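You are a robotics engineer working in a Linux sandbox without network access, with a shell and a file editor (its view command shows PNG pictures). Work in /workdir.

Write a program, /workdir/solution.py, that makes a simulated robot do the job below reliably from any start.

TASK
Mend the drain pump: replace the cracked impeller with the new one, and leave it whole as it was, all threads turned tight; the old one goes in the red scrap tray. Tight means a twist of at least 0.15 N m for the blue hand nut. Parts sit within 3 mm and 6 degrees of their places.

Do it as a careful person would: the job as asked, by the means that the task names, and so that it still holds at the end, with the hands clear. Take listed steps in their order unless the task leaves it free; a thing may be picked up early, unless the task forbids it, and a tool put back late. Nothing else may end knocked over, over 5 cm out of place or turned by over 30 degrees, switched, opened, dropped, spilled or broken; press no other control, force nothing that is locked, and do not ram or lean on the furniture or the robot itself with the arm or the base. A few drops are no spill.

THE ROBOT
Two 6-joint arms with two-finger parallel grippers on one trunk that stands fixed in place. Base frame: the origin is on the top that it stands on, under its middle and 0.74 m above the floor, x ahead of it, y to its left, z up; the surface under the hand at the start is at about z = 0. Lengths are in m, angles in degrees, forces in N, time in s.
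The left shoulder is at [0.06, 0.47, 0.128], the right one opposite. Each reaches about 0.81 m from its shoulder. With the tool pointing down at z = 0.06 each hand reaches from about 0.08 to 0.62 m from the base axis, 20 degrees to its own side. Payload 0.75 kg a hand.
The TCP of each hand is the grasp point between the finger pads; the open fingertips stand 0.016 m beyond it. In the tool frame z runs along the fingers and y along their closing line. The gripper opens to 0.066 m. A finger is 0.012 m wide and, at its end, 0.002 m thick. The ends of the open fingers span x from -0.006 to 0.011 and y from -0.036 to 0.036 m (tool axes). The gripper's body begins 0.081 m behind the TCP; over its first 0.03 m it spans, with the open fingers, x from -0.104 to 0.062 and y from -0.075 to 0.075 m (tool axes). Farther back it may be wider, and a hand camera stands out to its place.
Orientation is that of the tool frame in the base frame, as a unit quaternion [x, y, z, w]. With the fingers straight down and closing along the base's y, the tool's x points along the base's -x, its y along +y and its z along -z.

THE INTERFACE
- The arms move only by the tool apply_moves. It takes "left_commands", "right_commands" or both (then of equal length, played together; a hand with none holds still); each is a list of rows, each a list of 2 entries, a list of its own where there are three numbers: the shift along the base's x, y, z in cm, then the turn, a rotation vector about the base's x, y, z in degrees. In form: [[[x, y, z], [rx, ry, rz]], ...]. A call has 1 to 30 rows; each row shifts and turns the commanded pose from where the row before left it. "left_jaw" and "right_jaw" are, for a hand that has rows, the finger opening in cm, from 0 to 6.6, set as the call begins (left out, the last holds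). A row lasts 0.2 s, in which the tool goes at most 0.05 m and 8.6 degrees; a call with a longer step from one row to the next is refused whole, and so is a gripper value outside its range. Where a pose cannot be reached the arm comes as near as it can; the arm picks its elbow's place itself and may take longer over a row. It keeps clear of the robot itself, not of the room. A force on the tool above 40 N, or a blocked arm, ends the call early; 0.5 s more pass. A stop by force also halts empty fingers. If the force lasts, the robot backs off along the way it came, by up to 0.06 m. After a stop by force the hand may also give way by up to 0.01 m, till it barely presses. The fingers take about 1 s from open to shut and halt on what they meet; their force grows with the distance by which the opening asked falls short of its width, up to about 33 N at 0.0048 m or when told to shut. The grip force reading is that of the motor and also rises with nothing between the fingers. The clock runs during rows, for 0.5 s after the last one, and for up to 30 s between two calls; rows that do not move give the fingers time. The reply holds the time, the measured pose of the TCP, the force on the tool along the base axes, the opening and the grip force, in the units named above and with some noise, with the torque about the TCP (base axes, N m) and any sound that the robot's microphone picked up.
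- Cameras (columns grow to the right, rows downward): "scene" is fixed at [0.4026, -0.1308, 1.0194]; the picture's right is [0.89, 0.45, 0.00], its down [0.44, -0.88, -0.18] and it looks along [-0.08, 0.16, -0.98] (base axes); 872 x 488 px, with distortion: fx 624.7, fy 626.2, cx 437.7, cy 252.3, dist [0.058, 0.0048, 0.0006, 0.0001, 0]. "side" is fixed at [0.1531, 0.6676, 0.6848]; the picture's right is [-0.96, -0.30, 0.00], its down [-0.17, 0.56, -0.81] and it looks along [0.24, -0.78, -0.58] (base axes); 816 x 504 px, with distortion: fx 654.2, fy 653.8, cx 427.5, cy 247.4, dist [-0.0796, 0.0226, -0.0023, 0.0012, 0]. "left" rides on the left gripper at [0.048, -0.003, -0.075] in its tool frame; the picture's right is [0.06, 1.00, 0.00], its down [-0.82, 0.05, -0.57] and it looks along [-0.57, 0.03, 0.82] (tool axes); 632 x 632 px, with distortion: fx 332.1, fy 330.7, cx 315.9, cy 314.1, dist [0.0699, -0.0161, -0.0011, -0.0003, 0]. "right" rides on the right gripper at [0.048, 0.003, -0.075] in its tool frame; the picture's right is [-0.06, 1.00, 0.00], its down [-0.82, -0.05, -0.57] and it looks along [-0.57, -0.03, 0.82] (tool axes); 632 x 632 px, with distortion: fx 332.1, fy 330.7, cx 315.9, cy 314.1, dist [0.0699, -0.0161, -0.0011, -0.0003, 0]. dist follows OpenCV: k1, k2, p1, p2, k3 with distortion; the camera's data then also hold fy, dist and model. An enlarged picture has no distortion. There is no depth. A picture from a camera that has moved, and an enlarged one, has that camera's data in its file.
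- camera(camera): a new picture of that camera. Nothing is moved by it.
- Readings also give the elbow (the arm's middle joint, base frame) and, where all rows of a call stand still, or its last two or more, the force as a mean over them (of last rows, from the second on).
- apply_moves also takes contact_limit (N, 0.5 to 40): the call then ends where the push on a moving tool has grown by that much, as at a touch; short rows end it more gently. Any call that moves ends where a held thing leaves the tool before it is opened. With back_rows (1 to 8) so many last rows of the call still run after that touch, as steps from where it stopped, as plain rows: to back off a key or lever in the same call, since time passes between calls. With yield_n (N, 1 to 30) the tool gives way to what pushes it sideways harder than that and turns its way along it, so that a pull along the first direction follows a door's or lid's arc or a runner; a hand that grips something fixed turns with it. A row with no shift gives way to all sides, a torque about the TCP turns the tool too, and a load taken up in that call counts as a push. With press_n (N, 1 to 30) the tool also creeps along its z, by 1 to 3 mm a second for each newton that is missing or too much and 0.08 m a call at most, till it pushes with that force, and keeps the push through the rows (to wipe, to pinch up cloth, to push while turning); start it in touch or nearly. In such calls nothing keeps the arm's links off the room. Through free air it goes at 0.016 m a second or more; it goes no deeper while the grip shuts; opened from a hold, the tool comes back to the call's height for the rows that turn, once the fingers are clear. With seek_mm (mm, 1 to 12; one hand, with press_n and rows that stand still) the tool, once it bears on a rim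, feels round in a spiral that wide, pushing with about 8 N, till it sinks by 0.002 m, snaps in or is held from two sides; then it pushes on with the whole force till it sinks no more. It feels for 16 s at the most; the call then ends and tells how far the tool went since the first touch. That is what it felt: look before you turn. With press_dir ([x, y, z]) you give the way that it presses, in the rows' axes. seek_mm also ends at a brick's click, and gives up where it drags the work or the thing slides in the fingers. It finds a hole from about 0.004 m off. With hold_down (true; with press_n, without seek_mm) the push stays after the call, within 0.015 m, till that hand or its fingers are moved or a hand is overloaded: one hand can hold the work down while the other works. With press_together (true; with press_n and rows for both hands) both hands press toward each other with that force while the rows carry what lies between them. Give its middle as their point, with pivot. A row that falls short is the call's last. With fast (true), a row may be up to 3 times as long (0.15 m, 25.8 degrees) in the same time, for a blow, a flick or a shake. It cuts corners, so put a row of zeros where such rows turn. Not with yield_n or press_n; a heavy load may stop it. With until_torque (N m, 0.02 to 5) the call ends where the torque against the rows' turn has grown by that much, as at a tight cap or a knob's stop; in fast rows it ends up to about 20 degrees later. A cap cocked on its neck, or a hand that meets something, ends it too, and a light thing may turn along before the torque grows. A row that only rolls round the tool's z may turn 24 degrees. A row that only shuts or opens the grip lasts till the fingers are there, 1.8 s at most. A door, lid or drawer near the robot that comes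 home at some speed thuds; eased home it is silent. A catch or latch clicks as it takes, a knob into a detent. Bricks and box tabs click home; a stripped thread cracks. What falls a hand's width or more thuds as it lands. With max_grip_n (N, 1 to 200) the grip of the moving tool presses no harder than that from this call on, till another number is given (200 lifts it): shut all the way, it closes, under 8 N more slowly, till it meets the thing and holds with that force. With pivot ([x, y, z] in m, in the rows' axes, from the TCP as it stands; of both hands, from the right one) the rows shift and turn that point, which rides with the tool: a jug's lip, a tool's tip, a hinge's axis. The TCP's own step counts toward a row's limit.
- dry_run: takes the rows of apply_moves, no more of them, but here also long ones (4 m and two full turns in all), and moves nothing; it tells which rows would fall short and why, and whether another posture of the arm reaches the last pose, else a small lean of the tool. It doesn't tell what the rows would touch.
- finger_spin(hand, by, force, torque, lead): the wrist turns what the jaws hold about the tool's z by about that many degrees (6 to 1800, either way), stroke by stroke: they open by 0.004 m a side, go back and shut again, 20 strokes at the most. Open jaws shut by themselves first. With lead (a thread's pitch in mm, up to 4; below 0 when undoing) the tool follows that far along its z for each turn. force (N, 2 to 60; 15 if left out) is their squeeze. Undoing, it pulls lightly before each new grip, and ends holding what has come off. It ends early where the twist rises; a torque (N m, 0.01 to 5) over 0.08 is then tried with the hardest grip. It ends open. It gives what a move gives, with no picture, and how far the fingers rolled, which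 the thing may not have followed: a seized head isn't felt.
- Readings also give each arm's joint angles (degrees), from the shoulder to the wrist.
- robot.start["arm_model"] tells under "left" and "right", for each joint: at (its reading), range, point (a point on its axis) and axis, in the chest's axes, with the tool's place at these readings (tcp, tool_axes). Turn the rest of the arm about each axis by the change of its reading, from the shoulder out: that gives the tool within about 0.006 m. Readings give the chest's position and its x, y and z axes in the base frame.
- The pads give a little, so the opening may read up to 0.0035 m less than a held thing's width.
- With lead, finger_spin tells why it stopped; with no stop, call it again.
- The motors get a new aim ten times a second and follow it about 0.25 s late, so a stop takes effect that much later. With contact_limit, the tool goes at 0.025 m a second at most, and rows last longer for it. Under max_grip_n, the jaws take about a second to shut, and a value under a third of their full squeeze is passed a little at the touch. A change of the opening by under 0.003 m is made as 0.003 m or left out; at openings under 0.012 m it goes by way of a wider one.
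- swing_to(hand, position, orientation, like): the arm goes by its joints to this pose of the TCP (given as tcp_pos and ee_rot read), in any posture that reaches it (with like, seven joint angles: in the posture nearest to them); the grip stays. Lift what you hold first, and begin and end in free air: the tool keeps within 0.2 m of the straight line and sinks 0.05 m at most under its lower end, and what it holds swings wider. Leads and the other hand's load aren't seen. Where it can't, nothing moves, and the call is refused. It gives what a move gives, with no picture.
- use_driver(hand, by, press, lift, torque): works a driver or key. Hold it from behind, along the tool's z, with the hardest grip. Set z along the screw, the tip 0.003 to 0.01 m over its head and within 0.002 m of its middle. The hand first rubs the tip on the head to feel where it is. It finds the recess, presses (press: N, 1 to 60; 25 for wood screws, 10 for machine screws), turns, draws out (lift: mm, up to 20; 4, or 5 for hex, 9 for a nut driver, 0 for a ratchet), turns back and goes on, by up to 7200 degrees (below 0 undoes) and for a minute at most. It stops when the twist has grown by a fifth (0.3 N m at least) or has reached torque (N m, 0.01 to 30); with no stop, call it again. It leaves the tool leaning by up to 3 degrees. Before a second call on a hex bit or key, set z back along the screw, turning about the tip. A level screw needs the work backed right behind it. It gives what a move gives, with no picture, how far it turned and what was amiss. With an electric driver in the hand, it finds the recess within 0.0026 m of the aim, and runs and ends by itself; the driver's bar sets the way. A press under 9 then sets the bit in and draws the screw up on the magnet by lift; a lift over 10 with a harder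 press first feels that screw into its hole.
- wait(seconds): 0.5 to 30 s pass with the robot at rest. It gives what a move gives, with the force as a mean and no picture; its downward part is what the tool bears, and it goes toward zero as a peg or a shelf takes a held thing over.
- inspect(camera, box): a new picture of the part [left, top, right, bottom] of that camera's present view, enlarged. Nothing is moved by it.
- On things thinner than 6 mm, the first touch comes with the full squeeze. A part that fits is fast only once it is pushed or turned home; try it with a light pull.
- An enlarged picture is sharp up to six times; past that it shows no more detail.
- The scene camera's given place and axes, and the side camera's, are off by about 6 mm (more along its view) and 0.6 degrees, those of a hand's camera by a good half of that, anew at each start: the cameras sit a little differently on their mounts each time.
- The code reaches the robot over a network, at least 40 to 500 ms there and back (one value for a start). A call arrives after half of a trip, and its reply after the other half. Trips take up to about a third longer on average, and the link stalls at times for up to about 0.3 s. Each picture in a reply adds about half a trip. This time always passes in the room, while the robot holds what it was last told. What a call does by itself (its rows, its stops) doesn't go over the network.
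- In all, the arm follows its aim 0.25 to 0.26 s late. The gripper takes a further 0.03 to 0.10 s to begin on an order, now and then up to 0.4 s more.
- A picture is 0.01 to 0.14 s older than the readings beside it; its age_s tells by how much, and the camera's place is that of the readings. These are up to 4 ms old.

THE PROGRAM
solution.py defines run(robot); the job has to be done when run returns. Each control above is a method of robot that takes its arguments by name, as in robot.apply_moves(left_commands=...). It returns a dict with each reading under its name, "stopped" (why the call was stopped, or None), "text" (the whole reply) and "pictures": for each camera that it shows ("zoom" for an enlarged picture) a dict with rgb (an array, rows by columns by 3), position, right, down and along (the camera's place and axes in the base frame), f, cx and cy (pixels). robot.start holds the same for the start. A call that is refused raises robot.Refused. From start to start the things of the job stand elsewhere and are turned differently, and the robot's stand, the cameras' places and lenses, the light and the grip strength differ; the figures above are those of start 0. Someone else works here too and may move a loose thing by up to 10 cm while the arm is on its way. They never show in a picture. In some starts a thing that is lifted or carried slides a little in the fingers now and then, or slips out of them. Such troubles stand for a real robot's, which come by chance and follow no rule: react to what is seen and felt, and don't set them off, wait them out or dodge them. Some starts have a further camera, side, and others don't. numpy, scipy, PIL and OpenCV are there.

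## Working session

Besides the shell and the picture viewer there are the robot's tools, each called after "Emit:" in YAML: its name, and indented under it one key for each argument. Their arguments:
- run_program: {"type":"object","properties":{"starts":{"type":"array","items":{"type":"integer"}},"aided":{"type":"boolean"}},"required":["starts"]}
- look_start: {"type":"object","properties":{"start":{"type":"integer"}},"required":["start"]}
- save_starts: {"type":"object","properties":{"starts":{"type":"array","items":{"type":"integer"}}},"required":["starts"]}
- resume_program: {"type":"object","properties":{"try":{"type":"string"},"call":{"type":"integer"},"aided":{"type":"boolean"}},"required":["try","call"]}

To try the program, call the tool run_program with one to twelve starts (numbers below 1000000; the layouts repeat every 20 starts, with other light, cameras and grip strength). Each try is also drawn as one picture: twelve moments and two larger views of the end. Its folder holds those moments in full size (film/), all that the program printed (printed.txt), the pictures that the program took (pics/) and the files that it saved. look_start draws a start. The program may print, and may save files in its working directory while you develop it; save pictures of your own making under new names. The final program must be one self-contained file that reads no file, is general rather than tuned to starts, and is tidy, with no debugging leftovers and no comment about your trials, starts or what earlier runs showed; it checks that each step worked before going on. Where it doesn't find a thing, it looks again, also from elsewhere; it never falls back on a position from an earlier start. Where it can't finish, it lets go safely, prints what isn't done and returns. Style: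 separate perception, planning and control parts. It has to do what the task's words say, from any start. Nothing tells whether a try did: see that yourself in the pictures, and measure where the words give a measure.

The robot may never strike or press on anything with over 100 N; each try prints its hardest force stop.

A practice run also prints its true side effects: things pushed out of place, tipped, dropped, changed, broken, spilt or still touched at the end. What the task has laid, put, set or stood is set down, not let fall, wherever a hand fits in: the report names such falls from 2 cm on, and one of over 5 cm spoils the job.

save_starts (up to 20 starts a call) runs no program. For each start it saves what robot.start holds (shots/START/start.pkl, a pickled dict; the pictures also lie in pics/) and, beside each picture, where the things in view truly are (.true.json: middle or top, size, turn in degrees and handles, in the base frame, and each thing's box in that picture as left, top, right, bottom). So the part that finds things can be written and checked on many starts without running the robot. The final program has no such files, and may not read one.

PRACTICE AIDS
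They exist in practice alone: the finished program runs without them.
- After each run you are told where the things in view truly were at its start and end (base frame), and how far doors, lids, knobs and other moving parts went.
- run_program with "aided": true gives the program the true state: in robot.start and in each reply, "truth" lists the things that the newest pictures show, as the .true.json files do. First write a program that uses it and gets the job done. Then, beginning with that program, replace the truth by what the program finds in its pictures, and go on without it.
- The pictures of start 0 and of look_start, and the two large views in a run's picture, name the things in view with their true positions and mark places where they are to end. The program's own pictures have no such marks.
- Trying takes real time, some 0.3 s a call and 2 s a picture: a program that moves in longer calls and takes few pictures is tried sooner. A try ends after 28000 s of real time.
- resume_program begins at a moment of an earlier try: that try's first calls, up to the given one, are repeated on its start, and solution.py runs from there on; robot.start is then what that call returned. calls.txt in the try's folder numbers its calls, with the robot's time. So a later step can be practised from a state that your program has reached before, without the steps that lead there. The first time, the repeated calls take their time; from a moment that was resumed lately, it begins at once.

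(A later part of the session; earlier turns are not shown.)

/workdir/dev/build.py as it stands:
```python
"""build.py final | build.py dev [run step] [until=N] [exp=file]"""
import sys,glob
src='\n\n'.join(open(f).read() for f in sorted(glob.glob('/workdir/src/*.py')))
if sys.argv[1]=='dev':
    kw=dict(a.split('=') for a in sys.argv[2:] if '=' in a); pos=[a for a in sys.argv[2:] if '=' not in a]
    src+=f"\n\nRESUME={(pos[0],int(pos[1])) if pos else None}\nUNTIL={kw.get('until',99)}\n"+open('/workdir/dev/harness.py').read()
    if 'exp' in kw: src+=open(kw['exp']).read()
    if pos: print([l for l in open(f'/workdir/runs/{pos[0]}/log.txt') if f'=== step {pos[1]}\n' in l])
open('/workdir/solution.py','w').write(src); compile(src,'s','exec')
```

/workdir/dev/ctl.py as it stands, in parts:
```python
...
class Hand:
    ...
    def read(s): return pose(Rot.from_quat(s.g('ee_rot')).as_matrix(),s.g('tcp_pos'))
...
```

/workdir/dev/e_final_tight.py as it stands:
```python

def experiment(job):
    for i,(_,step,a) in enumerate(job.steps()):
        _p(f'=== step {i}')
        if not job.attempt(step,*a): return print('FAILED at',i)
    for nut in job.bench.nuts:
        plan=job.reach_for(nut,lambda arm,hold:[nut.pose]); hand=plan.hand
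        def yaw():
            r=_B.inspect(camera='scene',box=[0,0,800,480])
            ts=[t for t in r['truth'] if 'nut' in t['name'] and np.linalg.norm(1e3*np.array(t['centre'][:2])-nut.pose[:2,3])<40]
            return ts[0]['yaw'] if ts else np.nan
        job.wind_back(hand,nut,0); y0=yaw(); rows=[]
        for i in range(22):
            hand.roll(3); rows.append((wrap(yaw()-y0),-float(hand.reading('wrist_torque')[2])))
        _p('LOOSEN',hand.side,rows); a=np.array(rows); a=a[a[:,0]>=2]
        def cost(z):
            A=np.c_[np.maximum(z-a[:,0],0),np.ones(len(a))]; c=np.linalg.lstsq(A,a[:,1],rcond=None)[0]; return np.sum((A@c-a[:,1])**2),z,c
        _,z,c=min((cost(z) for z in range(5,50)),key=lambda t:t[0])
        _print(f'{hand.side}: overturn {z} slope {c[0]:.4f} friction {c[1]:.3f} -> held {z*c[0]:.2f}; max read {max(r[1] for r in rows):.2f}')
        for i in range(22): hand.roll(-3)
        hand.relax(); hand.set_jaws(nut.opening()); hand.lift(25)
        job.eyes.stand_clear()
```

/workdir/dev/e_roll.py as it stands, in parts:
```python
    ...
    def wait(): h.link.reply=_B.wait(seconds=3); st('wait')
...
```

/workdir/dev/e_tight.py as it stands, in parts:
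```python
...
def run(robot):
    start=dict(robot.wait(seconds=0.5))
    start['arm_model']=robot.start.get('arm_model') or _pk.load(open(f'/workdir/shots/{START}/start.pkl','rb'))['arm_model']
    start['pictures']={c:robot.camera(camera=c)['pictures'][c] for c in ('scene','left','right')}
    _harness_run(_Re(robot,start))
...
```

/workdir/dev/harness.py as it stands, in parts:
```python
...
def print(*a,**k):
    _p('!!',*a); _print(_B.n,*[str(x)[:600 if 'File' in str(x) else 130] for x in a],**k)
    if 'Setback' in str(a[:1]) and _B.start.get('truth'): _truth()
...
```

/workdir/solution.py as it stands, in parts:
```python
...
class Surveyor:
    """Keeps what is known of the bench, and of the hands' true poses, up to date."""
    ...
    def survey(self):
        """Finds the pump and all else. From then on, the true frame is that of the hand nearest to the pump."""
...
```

View /workdir/runs/064_start188/film.png

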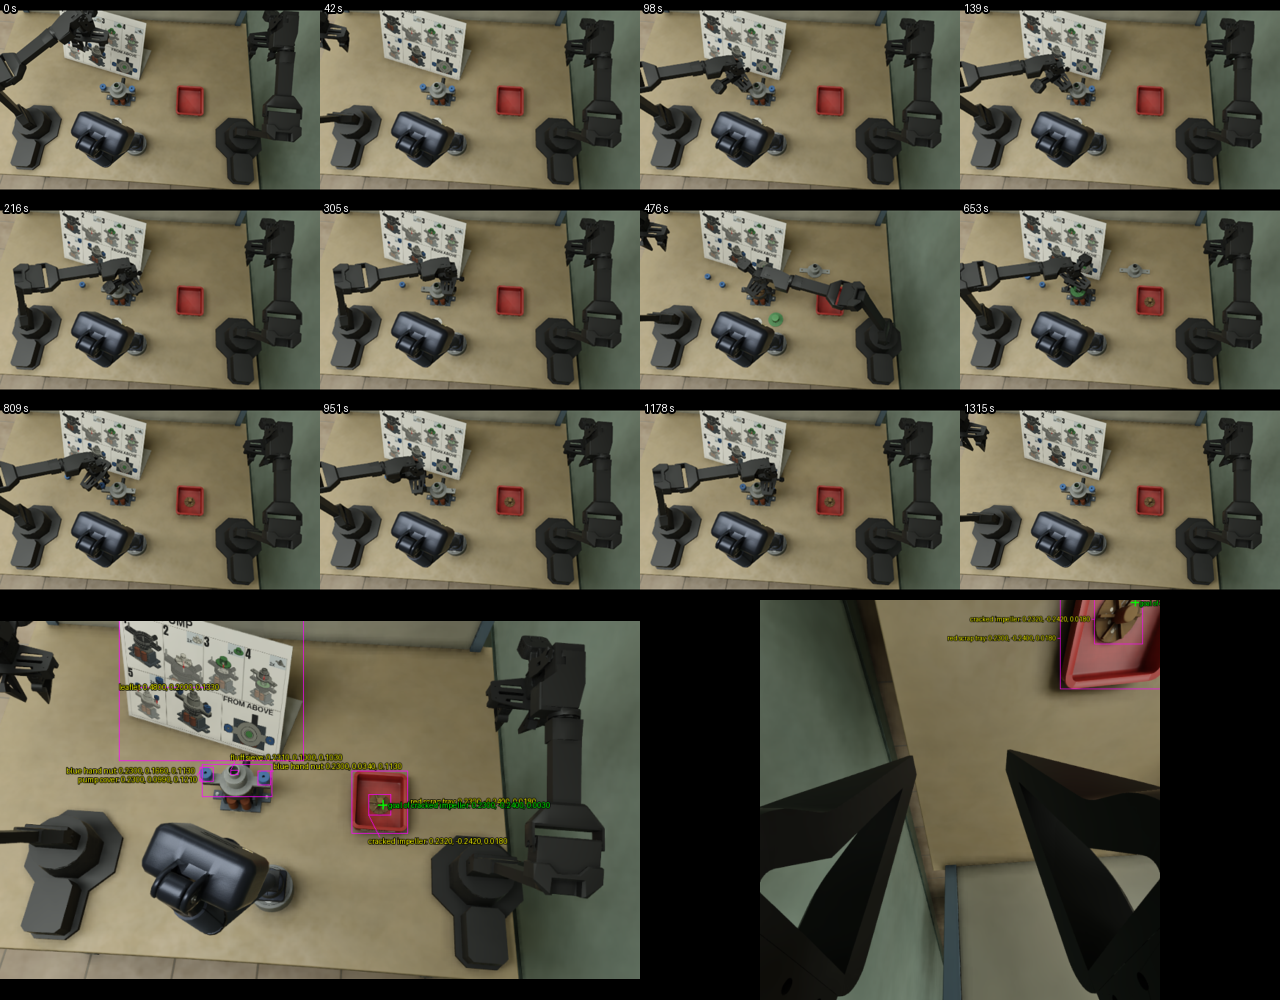

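View /workdir/runs/064_start198/film.png

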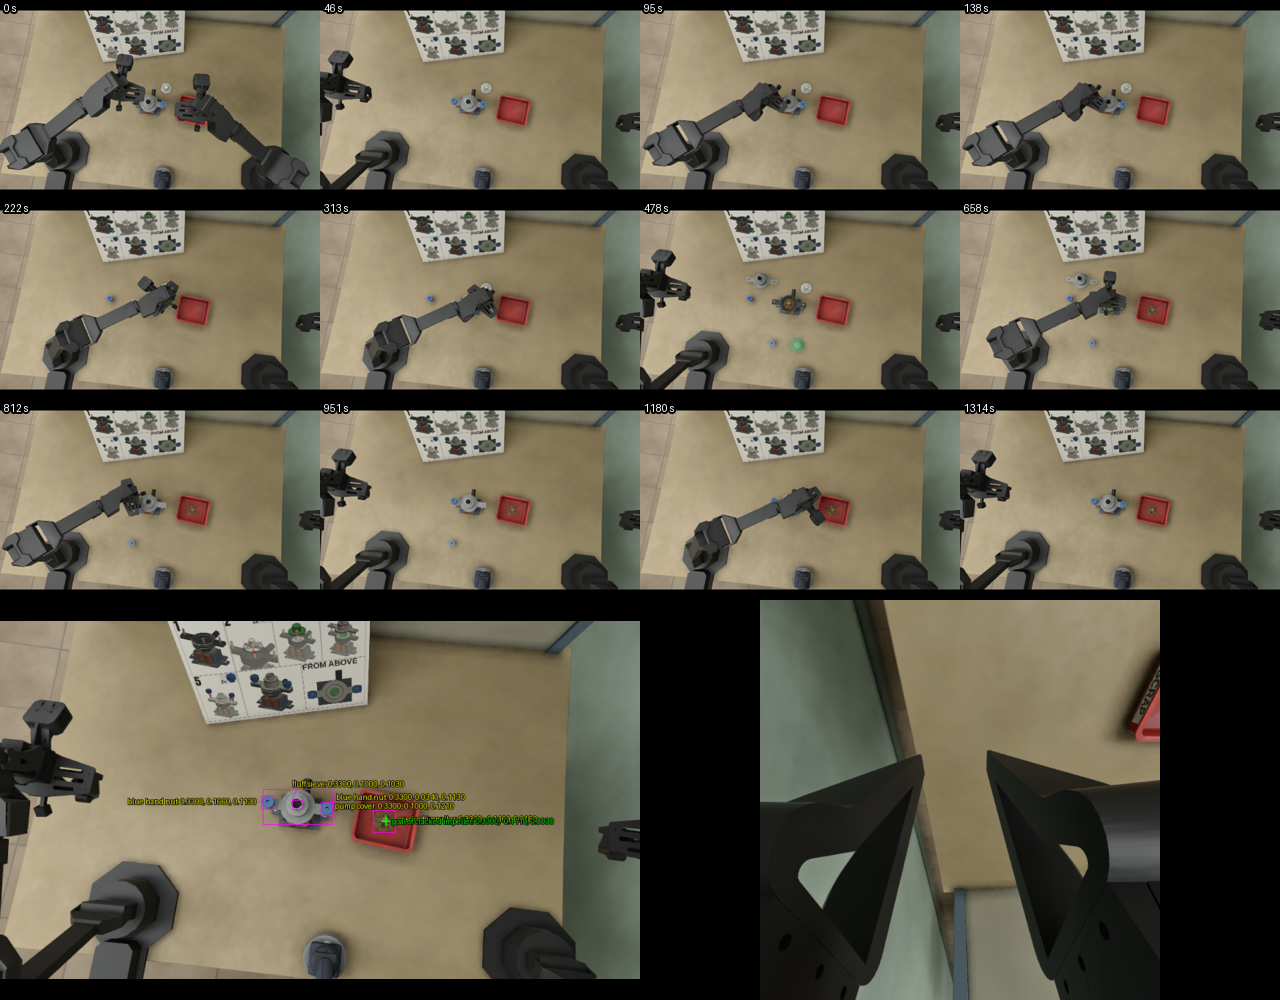

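Emit:
run_program:
  starts: [199,200,201,202,203,204,205,206,207,208,209,210]

```text
start 199: the program ran to its end; ended at 1165 s after 769 calls; force stops 0; side effects: none; picture: runs/065_start199/film.png
truly, at the start (base frame, m): new impeller middle [0.303, 0.23, 0.014], turned -94.0 degrees; fluff sieve middle [0.28, 0.1, 0.103], turned -90.0 degrees; pump cover middle [0.28, 0.1, 0.121], turned -90.0 degrees; blue hand nut middle [0.28, 0.166, 0.113], turned -90.0 degrees; blue hand nut middle [0.28, 0.034, 0.113], turned -90.0 degrees; red scrap tray top [0.28, -0.24, 0.003], turned -90.0 degrees; leaflet middle [0.513, 0.214, 0.133], turned -78.0 degrees; red scrap tray middle [0.28, -0.24, 0.018], turned -90.0 degrees
truly, at the end (base frame, m): new impeller middle [0.28, 0.1, 0.092], turned -149.0 degrees; fluff sieve middle [0.279, 0.1, 0.103], turned -91.0 degrees; pump cover middle [0.28, 0.099, 0.121], turned -90.0 degrees; blue hand nut middle [0.28, 0.166, 0.113], turned -141.0 degrees; blue hand nut middle [0.28, 0.034, 0.113], turned 4.0 degrees; cracked impeller middle [0.283, -0.236, 0.018], turned -149.0 degrees; red scrap tray top [0.28, -0.24, 0.003], turned -90.0 degrees; red scrap tray middle [0.28, -0.24, 0.018], turned -90.0 degrees; leaflet middle [0.513, 0.214, 0.133], turned -78.0 degrees
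The pump is mended.

start 200: the program ran to its end; ended at 1230 s after 821 calls; force stops 0; side effects: none; picture: runs/065_start200/film.png
truly, at the start (base frame, m): new impeller middle [0.47, -0.011, 0.014], turned -56.0 degrees; fluff sieve middle [0.33, 0.05, 0.103], turned -90.0 degrees; pump cover middle [0.33, 0.05, 0.121], turned -90.0 degrees; blue hand nut middle [0.33, 0.116, 0.113], turned -90.0 degrees; blue hand nut middle [0.33, -0.016, 0.113], turned -90.0 degrees; red scrap tray top [0.441, -0.142, 0.003], turned -90.0 degrees; red scrap tray middle [0.441, -0.142, 0.018], turned -90.0 degrees
truly, at the end (base frame, m): new impeller middle [0.33, 0.05, 0.092], turned -90.0 degrees; fluff sieve middle [0.33, 0.051, 0.103], turned -91.0 degrees; pump cover middle [0.331, 0.05, 0.121], turned -90.0 degrees; blue hand nut middle [0.33, 0.116, 0.113], turned -135.0 degrees; blue hand nut middle [0.33, -0.016, 0.113], turned 140.0 degrees; cracked impeller middle [0.442, -0.14, 0.018], turned -151.0 degrees; red scrap tray top [0.441, -0.142, 0.003], turned -90.0 degrees
Setback: the cover isn't where it was.
The pump is mended.

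start 201: the program ran to its end; ended at 1209 s after 758 calls; force stops 0; side effects: none; picture: runs/065_start201/film.png
truly, at the start (base frame, m): new impeller middle [0.227, -0.075, 0.014], turned 140.0 degrees; fluff sieve middle [0.33, 0.05, 0.103], turned -90.0 degrees; pump cover middle [0.33, 0.05, 0.121], turned -90.0 degrees; blue hand nut middle [0.33, 0.116, 0.113], turned -90.0 degrees; blue hand nut middle [0.33, -0.016, 0.113], turned -90.0 degrees; red scrap tray top [0.417, -0.151, 0.003], turned 41.0 degrees; red scrap tray middle [0.417, -0.151, 0.018], turned 41.0 degrees
truly, at the end (base frame, m): new impeller middle [0.33, 0.049, 0.092], turned -150.0 degrees; fluff sieve middle [0.329, 0.049, 0.103], turned -90.0 degrees; pump cover middle [0.33, 0.049, 0.121], turned -90.0 degrees; blue hand nut middle [0.33, 0.116, 0.113], turned -140.0 degrees; blue hand nut middle [0.33, -0.016, 0.113], turned -135.0 degrees; cracked impeller middle [0.424, -0.152, 0.018], turned -142.0 degrees; red scrap tray top [0.417, -0.151, 0.003], turned 41.0 degrees; red scrap tray middle [0.417, -0.151, 0.018], turned 41.0 degrees
The pump is mended.

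start 202: the program ran to its end; ended at 973 s after 805 calls; force stops 0; side effects: none; picture: runs/065_start202/film.png
truly, at the start (base frame, m): new impeller middle [0.097, -0.111, 0.014], turned 160.0 degrees; fluff sieve middle [0.28, 0.05, 0.103], turned -90.0 degrees; pump cover middle [0.28, 0.05, 0.121], turned -90.0 degrees; blue hand nut middle [0.28, 0.116, 0.113], turned -90.0 degrees; blue hand nut middle [0.28, -0.016, 0.113], turned -90.0 degrees; red scrap tray top [0.28, -0.29, 0.003], turned -90.0 degrees; red scrap tray middle [0.28, -0.29, 0.018], turned -90.0 degrees; leaflet middle [0.66, 0.093, 0.133], turned -88.0 degrees
truly, at the end (base frame, m): new impeller middle [0.28, 0.051, 0.092], turned -150.0 degrees; fluff sieve middle [0.28, 0.049, 0.103], turned -91.0 degrees; pump cover middle [0.28, 0.049, 0.121], turned -90.0 degrees; blue hand nut middle [0.28, 0.116, 0.113], turned -125.0 degrees; blue hand nut middle [0.28, -0.016, 0.113], turned -137.0 degrees; cracked impeller middle [0.286, -0.288, 0.018], turned -118.0 degrees; red scrap tray top [0.28, -0.29, 0.003], turned -90.0 degrees; red scrap tray middle [0.28, -0.29, 0.018], turned -90.0 degrees
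The pump is mended.

start 203: the program ran to its end; ended at 898 s after 690 calls; force stops 0; side effects: none; picture: runs/065_start203/film.png
truly, at the start (base frame, m): new impeller middle [0.179, 0.104, 0.014], turned 162.0 degrees; fluff sieve middle [0.28, 0.1, 0.103], turned -90.0 degrees; pump cover middle [0.28, 0.1, 0.121], turned -90.0 degrees; blue hand nut middle [0.28, 0.166, 0.113], turned -90.0 degrees; blue hand nut middle [0.28, 0.034, 0.113], turned -90.0 degrees; red scrap tray top [0.232, -0.122, 0.003], turned 74.0 degrees; red scrap tray middle [0.232, -0.122, 0.018], turned 74.0 degrees; leaflet middle [0.611, 0.158, 0.133], turned -102.0 degrees
truly, at the end (base frame, m): new impeller middle [0.28, 0.1, 0.092], turned 149.0 degrees; fluff sieve middle [0.28, 0.1, 0.103], turned -90.0 degrees; pump cover middle [0.28, 0.099, 0.121], turned -90.0 degrees; blue hand nut middle [0.28, 0.166, 0.113], turned -140.0 degrees; blue hand nut middle [0.28, 0.034, 0.113], turned 18.0 degrees; cracked impeller middle [0.227, -0.127, 0.018], turned -165.0 degrees; red scrap tray top [0.232, -0.122, 0.003], turned 74.0 degrees
The pump is mended.

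start 204: the program ran to its end; ended at 1071 s after 804 calls; force stops 0; side effects: none; picture: runs/065_start204/film.png
truly, at the start (base frame, m): new impeller middle [0.406, -0.033, 0.014], turned -80.0 degrees; fluff sieve middle [0.33, 0.05, 0.103], turned -90.0 degrees; pump cover middle [0.33, 0.05, 0.121], turned -90.0 degrees; blue hand nut middle [0.33, 0.116, 0.113], turned -90.0 degrees; blue hand nut middle [0.33, -0.016, 0.113], turned -90.0 degrees; red scrap tray top [0.261, -0.156, 0.003], turned 116.0 degrees; red scrap tray middle [0.261, -0.156, 0.018], turned 116.0 degrees; leaflet middle [0.604, 0.085, 0.133], turned -87.0 degrees
truly, at the end (base frame, m): new impeller middle [0.331, 0.05, 0.092], turned -150.0 degrees; fluff sieve middle [0.331, 0.05, 0.103], turned -90.0 degrees; pump cover middle [0.33, 0.05, 0.121], turned -90.0 degrees; blue hand nut middle [0.33, 0.116, 0.113], turned -143.0 degrees; blue hand nut middle [0.33, -0.016, 0.113], turned -147.0 degrees; cracked impeller middle [0.263, -0.157, 0.018], turned -124.0 degrees; red scrap tray top [0.261, -0.156, 0.003], turned 116.0 degrees; red scrap tray middle [0.261, -0.156, 0.018], turned 116.0 degrees
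The pump is mended.

start 205: the program ran to its end; ended at 1009 s after 738 calls; force stops 0; side effects: none; picture: runs/065_start205/film.png
truly, at the start (base frame, m): new impeller middle [0.169, -0.043, 0.014], turned -121.0 degrees; fluff sieve middle [0.28, 0.1, 0.103], turned -90.0 degrees; pump cover middle [0.28, 0.1, 0.121], turned -90.0 degrees; blue hand nut middle [0.28, 0.166, 0.113], turned -90.0 degrees; blue hand nut middle [0.28, 0.034, 0.113], turned -90.0 degrees; red scrap tray top [0.28, -0.24, 0.003], turned -90.0 degrees; red scrap tray middle [0.28, -0.24, 0.018], turned -90.0 degrees; leaflet middle [0.571, 0.014, 0.133], turned -95.0 degrees
truly, at the end (base frame, m): new impeller middle [0.28, 0.099, 0.092], turned -90.0 degrees; fluff sieve middle [0.281, 0.099, 0.103], turned -90.0 degrees; pump cover middle [0.279, 0.099, 0.121], turned -90.0 degrees; blue hand nut middle [0.28, 0.166, 0.113], turned -119.0 degrees; blue hand nut middle [0.28, 0.034, 0.113], turned 15.0 degrees; cracked impeller middle [0.281, -0.245, 0.018], turned -151.0 degrees; red scrap tray top [0.28, -0.24, 0.003], turned -90.0 degrees; red scrap tray middle [0.28, -0.24, 0.018], turned -90.0 degrees
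The pump is mended.

start 206: the program ran to its end; ended at 1151 s after 855 calls; force stops 0; side effects: none; picture: runs/065_start206/film.png
truly, at the start (base frame, m): new impeller middle [0.237, -0.052, 0.014], turned 159.0 degrees; fluff sieve middle [0.33, 0.0, 0.103], turned -90.0 degrees; pump cover middle [0.33, 0.0, 0.121], turned -90.0 degrees; blue hand nut middle [0.33, 0.066, 0.113], turned -90.0 degrees; blue hand nut middle [0.33, -0.066, 0.113], turned -90.0 degrees; red scrap tray top [0.439, -0.184, 0.003], turned -97.0 degrees; red scrap tray middle [0.439, -0.184, 0.018], turned -97.0 degrees; leaflet middle [0.677, 0.112, 0.133], turned -88.0 degrees
truly, at the end (base frame, m): new impeller middle [0.33, 0.0, 0.092], turned -151.0 degrees; fluff sieve middle [0.331, 0.0, 0.103], turned -91.0 degrees; pump cover middle [0.331, 0.0, 0.121], turned -90.0 degrees; blue hand nut middle [0.33, 0.066, 0.113], turned -121.0 degrees; blue hand nut middle [0.33, -0.066, 0.113], turned -108.0 degrees; cracked impeller middle [0.441, -0.187, 0.018], turned -96.0 degrees; red scrap tray top [0.439, -0.184, 0.003], turned -97.0 degrees; red scrap tray middle [0.439, -0.184, 0.018], turned -97.0 degrees
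Setback: the right hand was held up (stopped in row 7 (right hand): the held thing left the tool; the commanded pose is now the measured one).
Setback: the new impeller isn't where it was.
Setback: the sieve isn't where it was.
Setback: the hand nut isn't where it was.
The pump is mended.

start 207: the program ran to its end; ended at 1047 s after 729 calls; force stops 0; side effects: none; picture: runs/065_start207/film.png
truly, at the start (base frame, m): new impeller middle [0.409, 0.072, 0.014], turned -115.0 degrees; fluff sieve middle [0.28, 0.1, 0.103], turned -90.0 degrees; pump cover middle [0.28, 0.1, 0.121], turned -90.0 degrees; blue hand nut middle [0.28, 0.166, 0.113], turned -90.0 degrees; blue hand nut middle [0.28, 0.034, 0.113], turned -90.0 degrees; red scrap tray top [0.28, -0.24, 0.003], turned -90.0 degrees; red scrap tray middle [0.28, -0.24, 0.018], turned -90.0 degrees; leaflet middle [0.596, 0.177, 0.133], turned -95.0 degrees
truly, at the end (base frame, m): new impeller middle [0.281, 0.1, 0.092], turned 93.0 degrees; fluff sieve middle [0.28, 0.1, 0.103], turned -90.0 degrees; pump cover middle [0.28, 0.101, 0.121], turned -90.0 degrees; blue hand nut middle [0.28, 0.166, 0.113], turned -110.0 degrees; blue hand nut middle [0.28, 0.034, 0.113], turned 27.0 degrees; cracked impeller middle [0.284, -0.245, 0.018], turned -150.0 degrees; red scrap tray top [0.28, -0.24, 0.003], turned -90.0 degrees; red scrap tray middle [0.28, -0.24, 0.018], turned -90.0 degrees
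The pump is mended.

start 208: the program ran to its end; ended at 1048 s after 822 calls; force stops 0; side effects: none; picture: runs/065_start208/film.png
truly, at the start (base frame, m): new impeller middle [0.1, 0.106, 0.014], turned -21.0 degrees; fluff sieve middle [0.23, 0.1, 0.103], turned -90.0 degrees; pump cover middle [0.23, 0.1, 0.121], turned -90.0 degrees; blue hand nut middle [0.23, 0.166, 0.113], turned -90.0 degrees; blue hand nut middle [0.23, 0.034, 0.113], turned -90.0 degrees; red scrap tray top [0.23, -0.24, 0.003], turned -90.0 degrees; leaflet middle [0.48, 0.2, 0.133], turned -104.0 degrees; red scrap tray middle [0.23, -0.24, 0.018], turned -90.0 degrees
truly, at the end (base frame, m): new impeller middle [0.23, 0.099, 0.092], turned -30.0 degrees; fluff sieve middle [0.229, 0.1, 0.103], turned -90.0 degrees; pump cover middle [0.229, 0.101, 0.121], turned -90.0 degrees; blue hand nut middle [0.23, 0.166, 0.113], turned 129.0 degrees; blue hand nut middle [0.23, 0.034, 0.113], turned -164.0 degrees; cracked impeller middle [0.229, -0.245, 0.018], turned -153.0 degrees; red scrap tray top [0.23, -0.24, 0.003], turned -90.0 degrees; red scrap tray middle [0.23, -0.24, 0.018], turned -90.0 degrees; leaflet middle [0.48, 0.2, 0.133], turned -104.0 degrees
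The pump is mended.

start 209: the program ran to its end; ended at 1007 s after 785 calls; force stops 0; side effects: none; picture: runs/065_start209/film.png
truly, at the start (base frame, m): new impeller middle [0.292, -0.039, 0.014], turned -57.0 degrees; fluff sieve middle [0.28, 0.1, 0.103], turned -90.0 degrees; pump cover middle [0.28, 0.1, 0.121], turned -90.0 degrees; blue hand nut middle [0.28, 0.166, 0.113], turned -90.0 degrees; blue hand nut middle [0.28, 0.034, 0.113], turned -90.0 degrees; red scrap tray top [0.28, -0.24, 0.003], turned -90.0 degrees; red scrap tray middle [0.28, -0.24, 0.018], turned -90.0 degrees; leaflet middle [0.607, 0.159, 0.133], turned -101.0 degrees
truly, at the end (base frame, m): new impeller middle [0.281, 0.1, 0.092], turned -29.0 degrees; fluff sieve middle [0.279, 0.1, 0.103], turned -90.0 degrees; pump cover middle [0.28, 0.099, 0.121], turned -90.0 degrees; blue hand nut middle [0.28, 0.166, 0.113], turned -148.0 degrees; blue hand nut middle [0.28, 0.034, 0.113], turned 4.0 degrees; cracked impeller middle [0.284, -0.245, 0.018], turned -152.0 degrees; red scrap tray top [0.28, -0.24, 0.003], turned -90.0 degrees; red scrap tray middle [0.28, -0.24, 0.018], turned -90.0 degrees
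The pump is mended.

start 210: the program ran to its end; ended at 953 s after 704 calls; force stops 0; side effects: none; picture: runs/065_start210/film.png
truly, at the start (base frame, m): new impeller middle [0.391, 0.104, 0.014], turned 138.0 degrees; fluff sieve middle [0.28, 0.1, 0.103], turned -90.0 degrees; pump cover middle [0.28, 0.1, 0.121], turned -90.0 degrees; blue hand nut middle [0.28, 0.166, 0.113], turned -90.0 degrees; blue hand nut middle [0.28, 0.034, 0.113], turned -90.0 degrees; red scrap tray top [0.28, -0.24, 0.003], turned -90.0 degrees; red scrap tray middle [0.28, -0.24, 0.018], turned -90.0 degrees; leaflet middle [0.605, -0.023, 0.133], turned -97.0 degrees
truly, at the end (base frame, m): new impeller middle [0.28, 0.099, 0.092], turned -31.0 degrees; fluff sieve middle [0.279, 0.1, 0.103], turned -90.0 degrees; pump cover middle [0.28, 0.1, 0.121], turned -90.0 degrees; blue hand nut middle [0.28, 0.166, 0.113], turned -139.0 degrees; blue hand nut middle [0.28, 0.034, 0.113], turned 5.0 degrees; cracked impeller middle [0.281, -0.242, 0.018], turned -150.0 degrees; red scrap tray top [0.28, -0.24, 0.003], turned -90.0 degrees; red scrap tray middle [0.28, -0.24, 0.018], turned -90.0 degrees
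The pump is mended.
```

View /workdir/runs/065_start206/film.png

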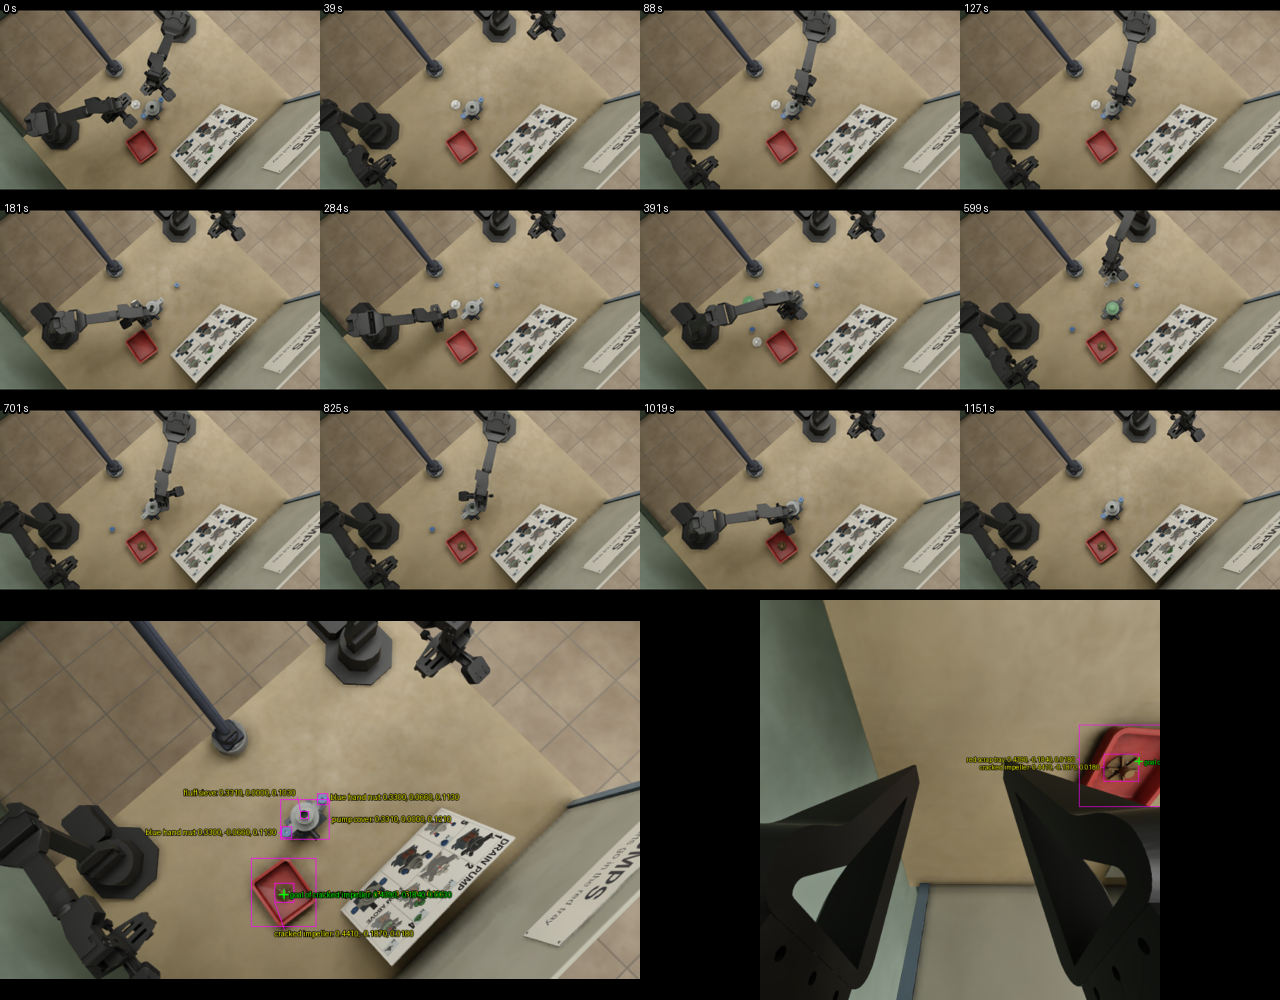

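Emit:
save_starts:
  starts: [201,202,203,204,205,206,207,208,209,210]

```text
shots/201: start.pkl, pics/000_scene.true.json, pics/000_right.true.json, pics/000_left.true.json, pics/000_side.true.json
shots/202: start.pkl, pics/000_scene.true.json, pics/000_right.true.json, pics/000_left.true.json, pics/000_side.true.json
shots/203: start.pkl, pics/000_scene.true.json, pics/000_right.true.json, pics/000_left.true.json, pics/000_side.true.json
shots/204: start.pkl, pics/000_scene.true.json, pics/000_right.true.json, pics/000_left.true.json, pics/000_side.true.json
shots/205: start.pkl, pics/000_scene.true.json, pics/000_right.true.json, pics/000_left.true.json, pics/000_side.true.json
shots/206: start.pkl, pics/000_scene.true.json, pics/000_right.true.json, pics/000_left.true.json, pics/000_side.true.json
shots/207: start.pkl, pics/000_scene.true.json, pics/000_right.true.json, pics/000_left.true.json, pics/000_side.true.json
shots/208: start.pkl, pics/000_scene.true.json, pics/000_right.true.json, pics/000_left.true.json, pics/000_side.true.json
shots/209: start.pkl, pics/000_scene.true.json, pics/000_right.true.json, pics/000_left.true.json, pics/000_side.true.json
shots/210: start.pkl, pics/000_scene.true.json, pics/000_right.true.json, pics/000_left.true.json, pics/000_side.true.json
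```

```bash
cd /workdir; cmp solution.py dev/sol_064.py && cmp solution.py runs/065_start210/solution.py && echo same; python3 - <<'E'
a=open('dev/e_tight.py').read(); b=open('dev/e_final_tight.py').read()
head=a[:a.index('def experiment(job):')]
body=b[b.index('    for nut in job.bench.nuts:'):]
open('dev/e_after.py','w').write(head+'def experiment(job):\n    Surveyor.search_for=lambda *a,**k:None\n    job.eyes.survey()\n'+body)
E
for s in 201 202 203 204 205 206 207 208 209 210; do tail -n1 runs/065_start$s/calls.txt; done; ls runs/065_start206/pics | wc -l; grep -n "swing_to" runs/065_start206/calls.txt | head -20
```

```text
same
758 1208.4 s apply_moves
805 973.4 s apply_moves
690 897.5 s apply_moves
804 1071.3 s apply_moves
738 1008.9 s apply_moves
855 1150.9 s apply_moves
729 1046.5 s apply_moves
822 1048.1 s apply_moves
785 1006.6 s apply_moves
704 952.5 s apply_moves
278
9:9 10.7 s swing_to
10:10 11.5 s swing_to
232:232 325.6 s swing_to
640:640 847.6 s swing_to
791:791 1072.9 s swing_to
```

```bash
cd /workdir; sed -n 196,262p runs/065_start206/calls.txt | awk '{printf "%s:%s:%s ", $1,$2,substr($4,1,3)}'; echo; ls runs/065_start206/pics | grep png | tr '\n' ' ' | cut -c1-1200; cat dev/pm.py
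```

```text
196:285.2:app 197:286.0:app 198:286.9:app 199:287.7:app 200:288.6:app 201:289.6:app 202:290.7:app 203:290.9:ins 204:294.5:app 205:295.4:app 206:295.5:ins 207:295.8:ins 208:296.0:ins 209:301.1:app 210:301.9:app 211:302.8:app 212:302.9:ins 213:304.0:app 214:304.8:app 215:305.6:app 216:305.8:ins 217:306.8:app 218:307.9:app 219:308.7:app 220:309.6:app 221:310.4:app 222:311.3:app 223:312.1:app 224:313.0:app 225:313.1:ins 226:316.1:app 227:317.0:app 228:318.4:app 229:319.4:app 230:323.7:app 231:324.7:app 232:325.6:swi 233:325.8:ins 234:326.0:ins 235:326.2:ins 236:326.5:ins 237:330.8:app 238:331.6:app 239:331.8:ins 240:333.9:app 241:334.8:app 242:334.9:ins 243:342.8:app 244:343.8:app 245:343.9:ins 246:344.1:ins 247:344.3:ins 248:349.1:app 249:350.1:app 250:350.2:ins 251:351.7:app 252:352.5:app 253:353.6:app 254:353.7:ins 255:354.8:app 256:355.6:app 257:356.5:app 258:357.3:app 259:357.5:ins 260:358.5:app 261:359.4:app 262:360.4:app 
000_left.png 000_right.png 000_scene.png 000_side.png 001_zoom.png 002_zoom.png 006_zoom.png 009_zoom.png 013_zoom.png 014_zoom.png 018_zoom.png 022_zoom.png 023_zoom.png 024_zoom.png 025_zoom.png 029_zoom.png 032_zoom.png 036_zoom.png 037_zoom.png 038_zoom.png 043_zoom.png 047_zoom.png 119_zoom.png 123_zoom.png 135_zoom.png 138_zoom.png 139_zoom.png 140_zoom.png 145_zoom.png 149_zoom.png 221_zoom.png 224_zoom.png 237_zoom.png 240_zoom.png 241_zoom.png 242_zoom.png 247_zoom.png 251_zoom.png 260_zoom.png 269_zoom.png 270_zoom.png 271_zoom.png 272_zoom.png 275_zoom.png 279_zoom.png 282_zoom.png 283_zoom.png 284_zoom.png 287_zoom.png 292_zoom.png 297_zoom.png 304_zoom.png 307_zoom.png 319_zoom.png 322_zoom.png 323_zoom.png 324_zoom.png 328_zoom.png 334_zoom.png 344_zoom.png 347_zoom.png 360_zoom.png 363_zoom.png 364_zoom.png 365_zoom.png 369_zoom.png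 376_zoom.png 379_zoom.png 382_zoom.png 387_zoom.png 391_zoom.png 397_zoom.png 400_zoom.png 407_zoom.png 409_zoom.png 420_zoom.png 424_zoom.png 428_zoom.png 434_zoom.png 438_zoom.png 441_zoom.png 445_zoom.png 448_zoom.png 453_zoom.png 456_zoom.png 464_zoom.png 466_zoom.png 472_zoom.png 476_zoom.png 481_zoom.png 485_zoom.png 490_zoom.png 49
"""pm.py run cols size n n ... : montage of a run's own pictures"""
import sys
from PIL import Image, ImageDraw
run,cols,W=sys.argv[1],int(sys.argv[2]),int(sys.argv[3]); ns=sys.argv[4:]
m=Image.new('RGB',(cols*W,-(-len(ns)//cols)*W))
for i,n in enumerate(ns):
    r=run
    if ':' in n: r,n=n.split(':')
    im=Image.open(f'/workdir/runs/{r}/pics/{int(n):03d}_zoom.png').convert('RGB'); im.thumbnail((W,W)); ImageDraw.Draw(im).text((4,4),f'{r[-3:]} {n}',fill='yellow')
    m.paste(im,(i%cols*W,i//cols*W))
m.save('/workdir/v/m.png')
```

```bash
cd /workdir; python3 dev/pm.py 065_start206 3 480 240 260 269 270 271 272 275 279 282; python3 dev/build.py dev exp=dev/e_after.py; echo "START=206" >> solution.py
```

```text
(no output)
```

View /workdir/v/m.png

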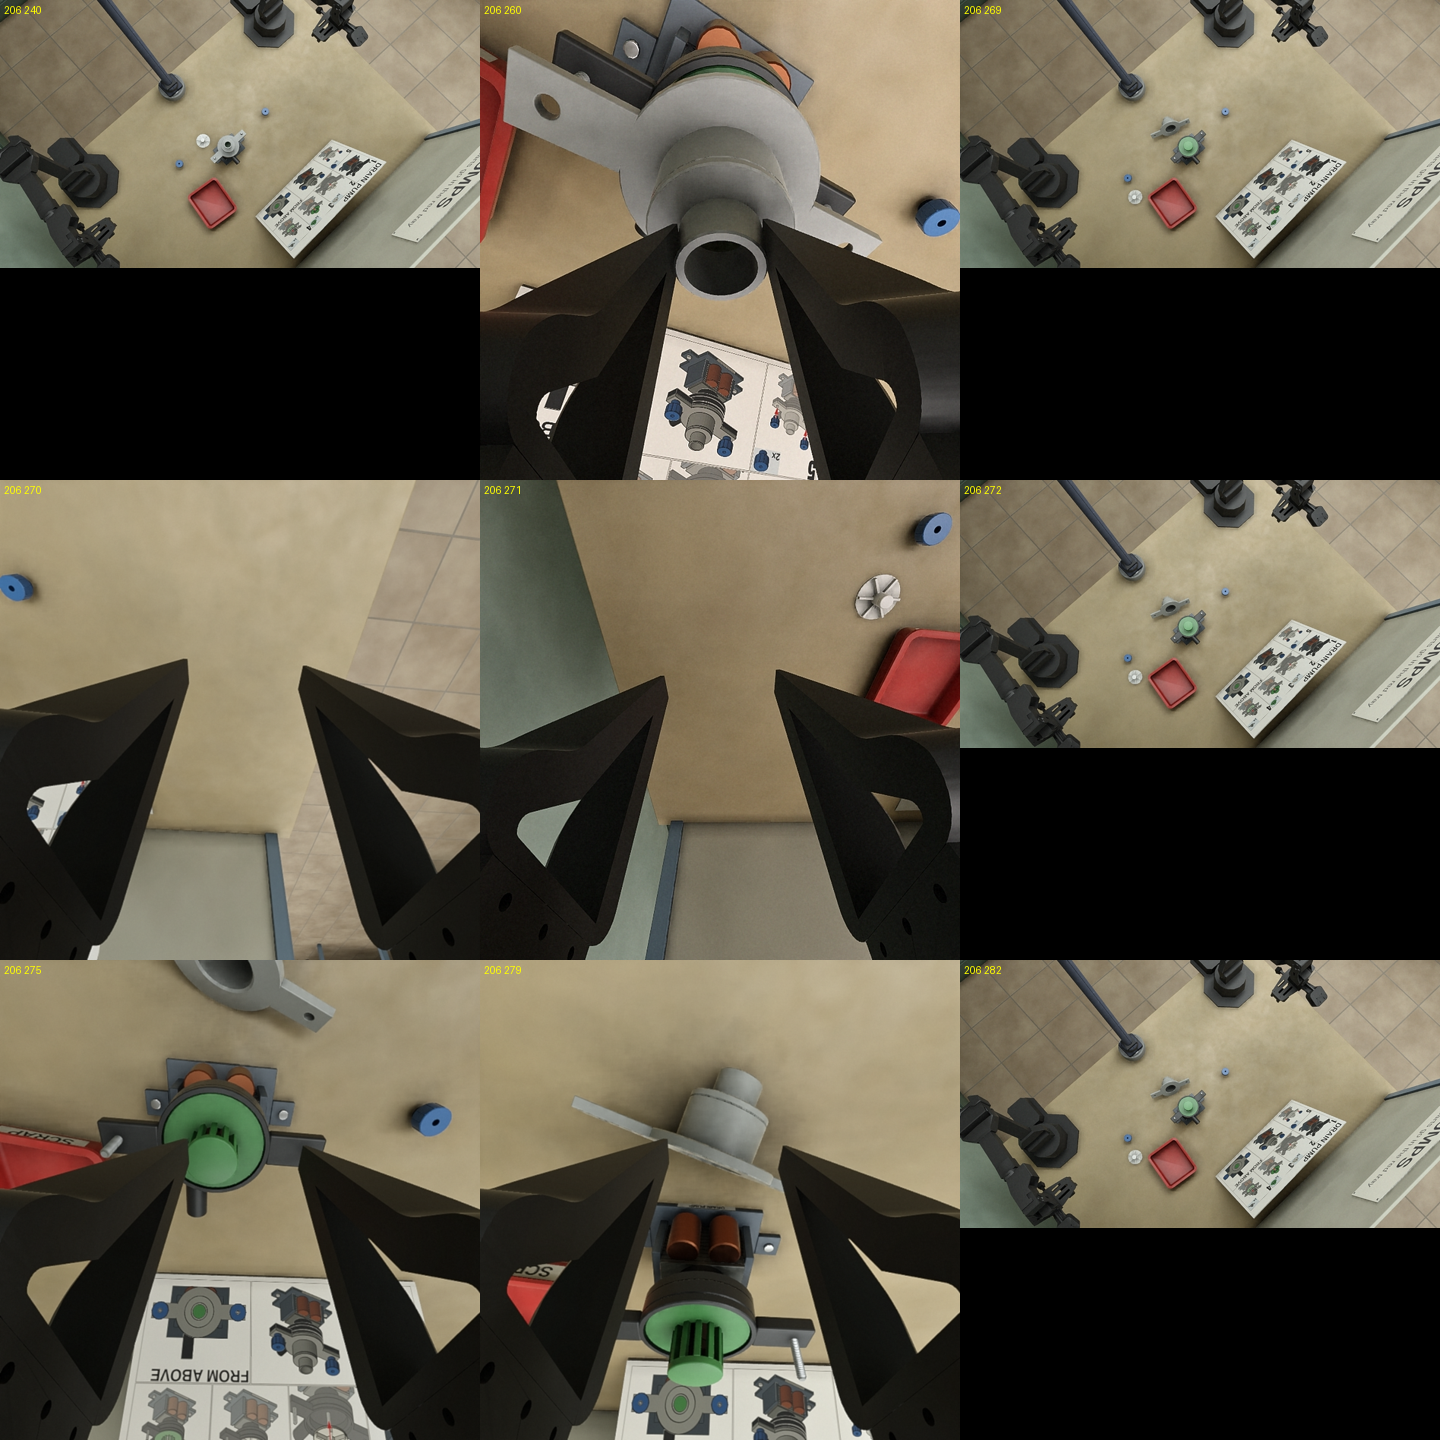

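```bash
cd /workdir; python3 - <<'E'
import re
times={float(open(f'/workdir/runs/065_start{s}/calls.txt').read().split('\n')[-2].split()[1]):s for s in range(201,211)}
s=open('dev/e_after.py').read()
s=s.replace("    start=dict(robot.wait(seconds=0.5))\n",f"    T={times}; START=T[min(T,key=lambda t:abs(t-robot.start['time']))]; _print('model of',START)\n    start=dict(robot.wait(seconds=0.5))\n")
open('dev/e_after.py','w').write(s); print(times)
E
python3 dev/build.py dev exp=dev/e_after.py
```

```text
{1208.4: 201, 973.4: 202, 897.5: 203, 1071.3: 204, 1008.9: 205, 1150.9: 206, 1046.5: 207, 1048.1: 208, 1006.6: 209, 952.5: 210}
```

Emit:
resume_program:
  try: "065_start206"
  call: 855
  aided: true

```text
start 206: the program ran to its end; ended at 1312 s after 200 calls; force stops 0; side effects: none; picture: runs/067_start206/film.png
truly, at the start (base frame, m): new impeller middle [0.237, -0.052, 0.014], turned 159.0 degrees; fluff sieve middle [0.33, 0.0, 0.103], turned -90.0 degrees; pump cover middle [0.33, 0.0, 0.121], turned -90.0 degrees; blue hand nut middle [0.33, 0.066, 0.113], turned -90.0 degrees; blue hand nut middle [0.33, -0.066, 0.113], turned -90.0 degrees; red scrap tray top [0.439, -0.184, 0.003], turned -97.0 degrees; red scrap tray middle [0.439, -0.184, 0.018], turned -97.0 degrees; leaflet middle [0.677, 0.112, 0.133], turned -88.0 degrees
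truly, at the end (base frame, m): new impeller middle [0.33, 0.0, 0.092], turned -151.0 degrees; fluff sieve middle [0.331, 0.0, 0.103], turned -91.0 degrees; pump cover middle [0.331, 0.0, 0.121], turned -90.0 degrees; blue hand nut middle [0.33, 0.066, 0.113], turned -121.0 degrees; blue hand nut middle [0.33, -0.066, 0.113], turned -114.0 degrees; cracked impeller middle [0.441, -0.187, 0.018], turned -96.0 degrees; red scrap tray top [0.439, -0.184, 0.003], turned -97.0 degrees; red scrap tray middle [0.439, -0.184, 0.018], turned -97.0 degrees
model of 206
left: overturn 29 slope 0.0117 friction 0.033 -> held 0.34; max read 0.36
right: overturn 32 slope 0.0096 friction 0.019 -> held 0.31; max read 0.33
```

Emit:
resume_program:
  try: "065_start201"
  call: 758
  aided: true

```text
start 201: the program ran to its end; ended at 1432 s after 203 calls; force stops 0; side effects: none; picture: runs/068_start201/film.png
truly, at the start (base frame, m): new impeller middle [0.227, -0.075, 0.014], turned 140.0 degrees; fluff sieve middle [0.33, 0.05, 0.103], turned -90.0 degrees; pump cover middle [0.33, 0.05, 0.121], turned -90.0 degrees; blue hand nut middle [0.33, 0.116, 0.113], turned -90.0 degrees; blue hand nut middle [0.33, -0.016, 0.113], turned -90.0 degrees; red scrap tray top [0.417, -0.151, 0.003], turned 41.0 degrees; red scrap tray middle [0.417, -0.151, 0.018], turned 41.0 degrees
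truly, at the end (base frame, m): new impeller middle [0.33, 0.049, 0.092], turned -150.0 degrees; fluff sieve middle [0.329, 0.049, 0.103], turned -90.0 degrees; pump cover middle [0.33, 0.049, 0.121], turned -90.0 degrees; blue hand nut middle [0.33, 0.116, 0.113], turned -128.0 degrees; blue hand nut middle [0.33, -0.016, 0.113], turned -143.0 degrees; cracked impeller middle [0.424, -0.152, 0.018], turned -142.0 degrees; red scrap tray top [0.417, -0.151, 0.003], turned 41.0 degrees; red scrap tray middle [0.417, -0.151, 0.018], turned 41.0 degrees
model of 201
left: overturn 28 slope 0.0109 friction 0.040 -> held 0.31; max read 0.35
right: overturn 44 slope 0.0046 friction 0.026 -> held 0.20; max read 0.35
```

Emit:
resume_program:
  try: "065_start202"
  call: 805
  aided: true

```text
start 202: the program ran to its end; ended at 1113 s after 198 calls; force stops 0; side effects: none; picture: runs/069_start202/film.png
truly, at the start (base frame, m): new impeller middle [0.097, -0.111, 0.014], turned 160.0 degrees; fluff sieve middle [0.28, 0.05, 0.103], turned -90.0 degrees; pump cover middle [0.28, 0.05, 0.121], turned -90.0 degrees; blue hand nut middle [0.28, 0.116, 0.113], turned -90.0 degrees; blue hand nut middle [0.28, -0.016, 0.113], turned -90.0 degrees; red scrap tray top [0.28, -0.29, 0.003], turned -90.0 degrees; red scrap tray middle [0.28, -0.29, 0.018], turned -90.0 degrees; leaflet middle [0.66, 0.093, 0.133], turned -88.0 degrees
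truly, at the end (base frame, m): new impeller middle [0.28, 0.051, 0.092], turned -150.0 degrees; fluff sieve middle [0.28, 0.049, 0.103], turned -91.0 degrees; pump cover middle [0.28, 0.049, 0.121], turned -90.0 degrees; blue hand nut middle [0.28, 0.116, 0.113], turned -126.0 degrees; blue hand nut middle [0.28, -0.016, 0.113], turned -142.0 degrees; cracked impeller middle [0.286, -0.288, 0.018], turned -118.0 degrees; red scrap tray top [0.28, -0.29, 0.003], turned -90.0 degrees; red scrap tray middle [0.28, -0.29, 0.018], turned -90.0 degrees
model of 202
left: overturn 25 slope 0.0101 friction 0.051 -> held 0.25; max read 0.30
right: overturn 29 slope 0.0105 friction 0.045 -> held 0.31; max read 0.35
```

Emit:
resume_program:
  try: "065_start203"
  call: 690
  aided: true

```text
start 203: the program ran to its end; ended at 1035 s after 193 calls; force stops 0; side effects: none; picture: runs/070_start203/film.png
truly, at the start (base frame, m): new impeller middle [0.179, 0.104, 0.014], turned 162.0 degrees; fluff sieve middle [0.28, 0.1, 0.103], turned -90.0 degrees; pump cover middle [0.28, 0.1, 0.121], turned -90.0 degrees; blue hand nut middle [0.28, 0.166, 0.113], turned -90.0 degrees; blue hand nut middle [0.28, 0.034, 0.113], turned -90.0 degrees; red scrap tray top [0.232, -0.122, 0.003], turned 74.0 degrees; red scrap tray middle [0.232, -0.122, 0.018], turned 74.0 degrees; leaflet middle [0.611, 0.158, 0.133], turned -102.0 degrees
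truly, at the end (base frame, m): new impeller middle [0.28, 0.1, 0.092], turned 149.0 degrees; fluff sieve middle [0.28, 0.1, 0.103], turned -90.0 degrees; pump cover middle [0.28, 0.099, 0.121], turned -90.0 degrees; blue hand nut middle [0.28, 0.166, 0.113], turned -133.0 degrees; blue hand nut middle [0.28, 0.034, 0.113], turned 13.0 degrees; cracked impeller middle [0.227, -0.127, 0.018], turned -165.0 degrees; red scrap tray top [0.232, -0.122, 0.003], turned 74.0 degrees
model of 203
left: overturn 31 slope 0.0097 friction 0.026 -> held 0.30; max read 0.35
left: overturn 31 slope 0.0104 friction 0.027 -> held 0.32; max read 0.32
```

Emit:
resume_program:
  try: "065_start204"
  call: 804
  aided: true

```text
start 204: the program ran to its end; ended at 1232 s after 199 calls; force stops 0; side effects: none; picture: runs/071_start204/film.png
truly, at the start (base frame, m): new impeller middle [0.406, -0.033, 0.014], turned -80.0 degrees; fluff sieve middle [0.33, 0.05, 0.103], turned -90.0 degrees; pump cover middle [0.33, 0.05, 0.121], turned -90.0 degrees; blue hand nut middle [0.33, 0.116, 0.113], turned -90.0 degrees; blue hand nut middle [0.33, -0.016, 0.113], turned -90.0 degrees; red scrap tray top [0.261, -0.156, 0.003], turned 116.0 degrees; red scrap tray middle [0.261, -0.156, 0.018], turned 116.0 degrees; leaflet middle [0.604, 0.085, 0.133], turned -87.0 degrees
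truly, at the end (base frame, m): new impeller middle [0.331, 0.05, 0.092], turned -150.0 degrees; fluff sieve middle [0.331, 0.05, 0.103], turned -90.0 degrees; pump cover middle [0.33, 0.05, 0.121], turned -90.0 degrees; blue hand nut middle [0.33, 0.116, 0.113], turned -150.0 degrees; blue hand nut middle [0.33, -0.016, 0.113], turned -150.0 degrees; cracked impeller middle [0.263, -0.157, 0.018], turned -124.0 degrees; red scrap tray top [0.261, -0.156, 0.003], turned 116.0 degrees; red scrap tray middle [0.261, -0.156, 0.018], turned 116.0 degrees
model of 204
left: overturn 26 slope 0.0121 friction 0.035 -> held 0.31; max read 0.35
right: overturn 25 slope 0.0121 friction 0.057 -> held 0.30; max read 0.34
```

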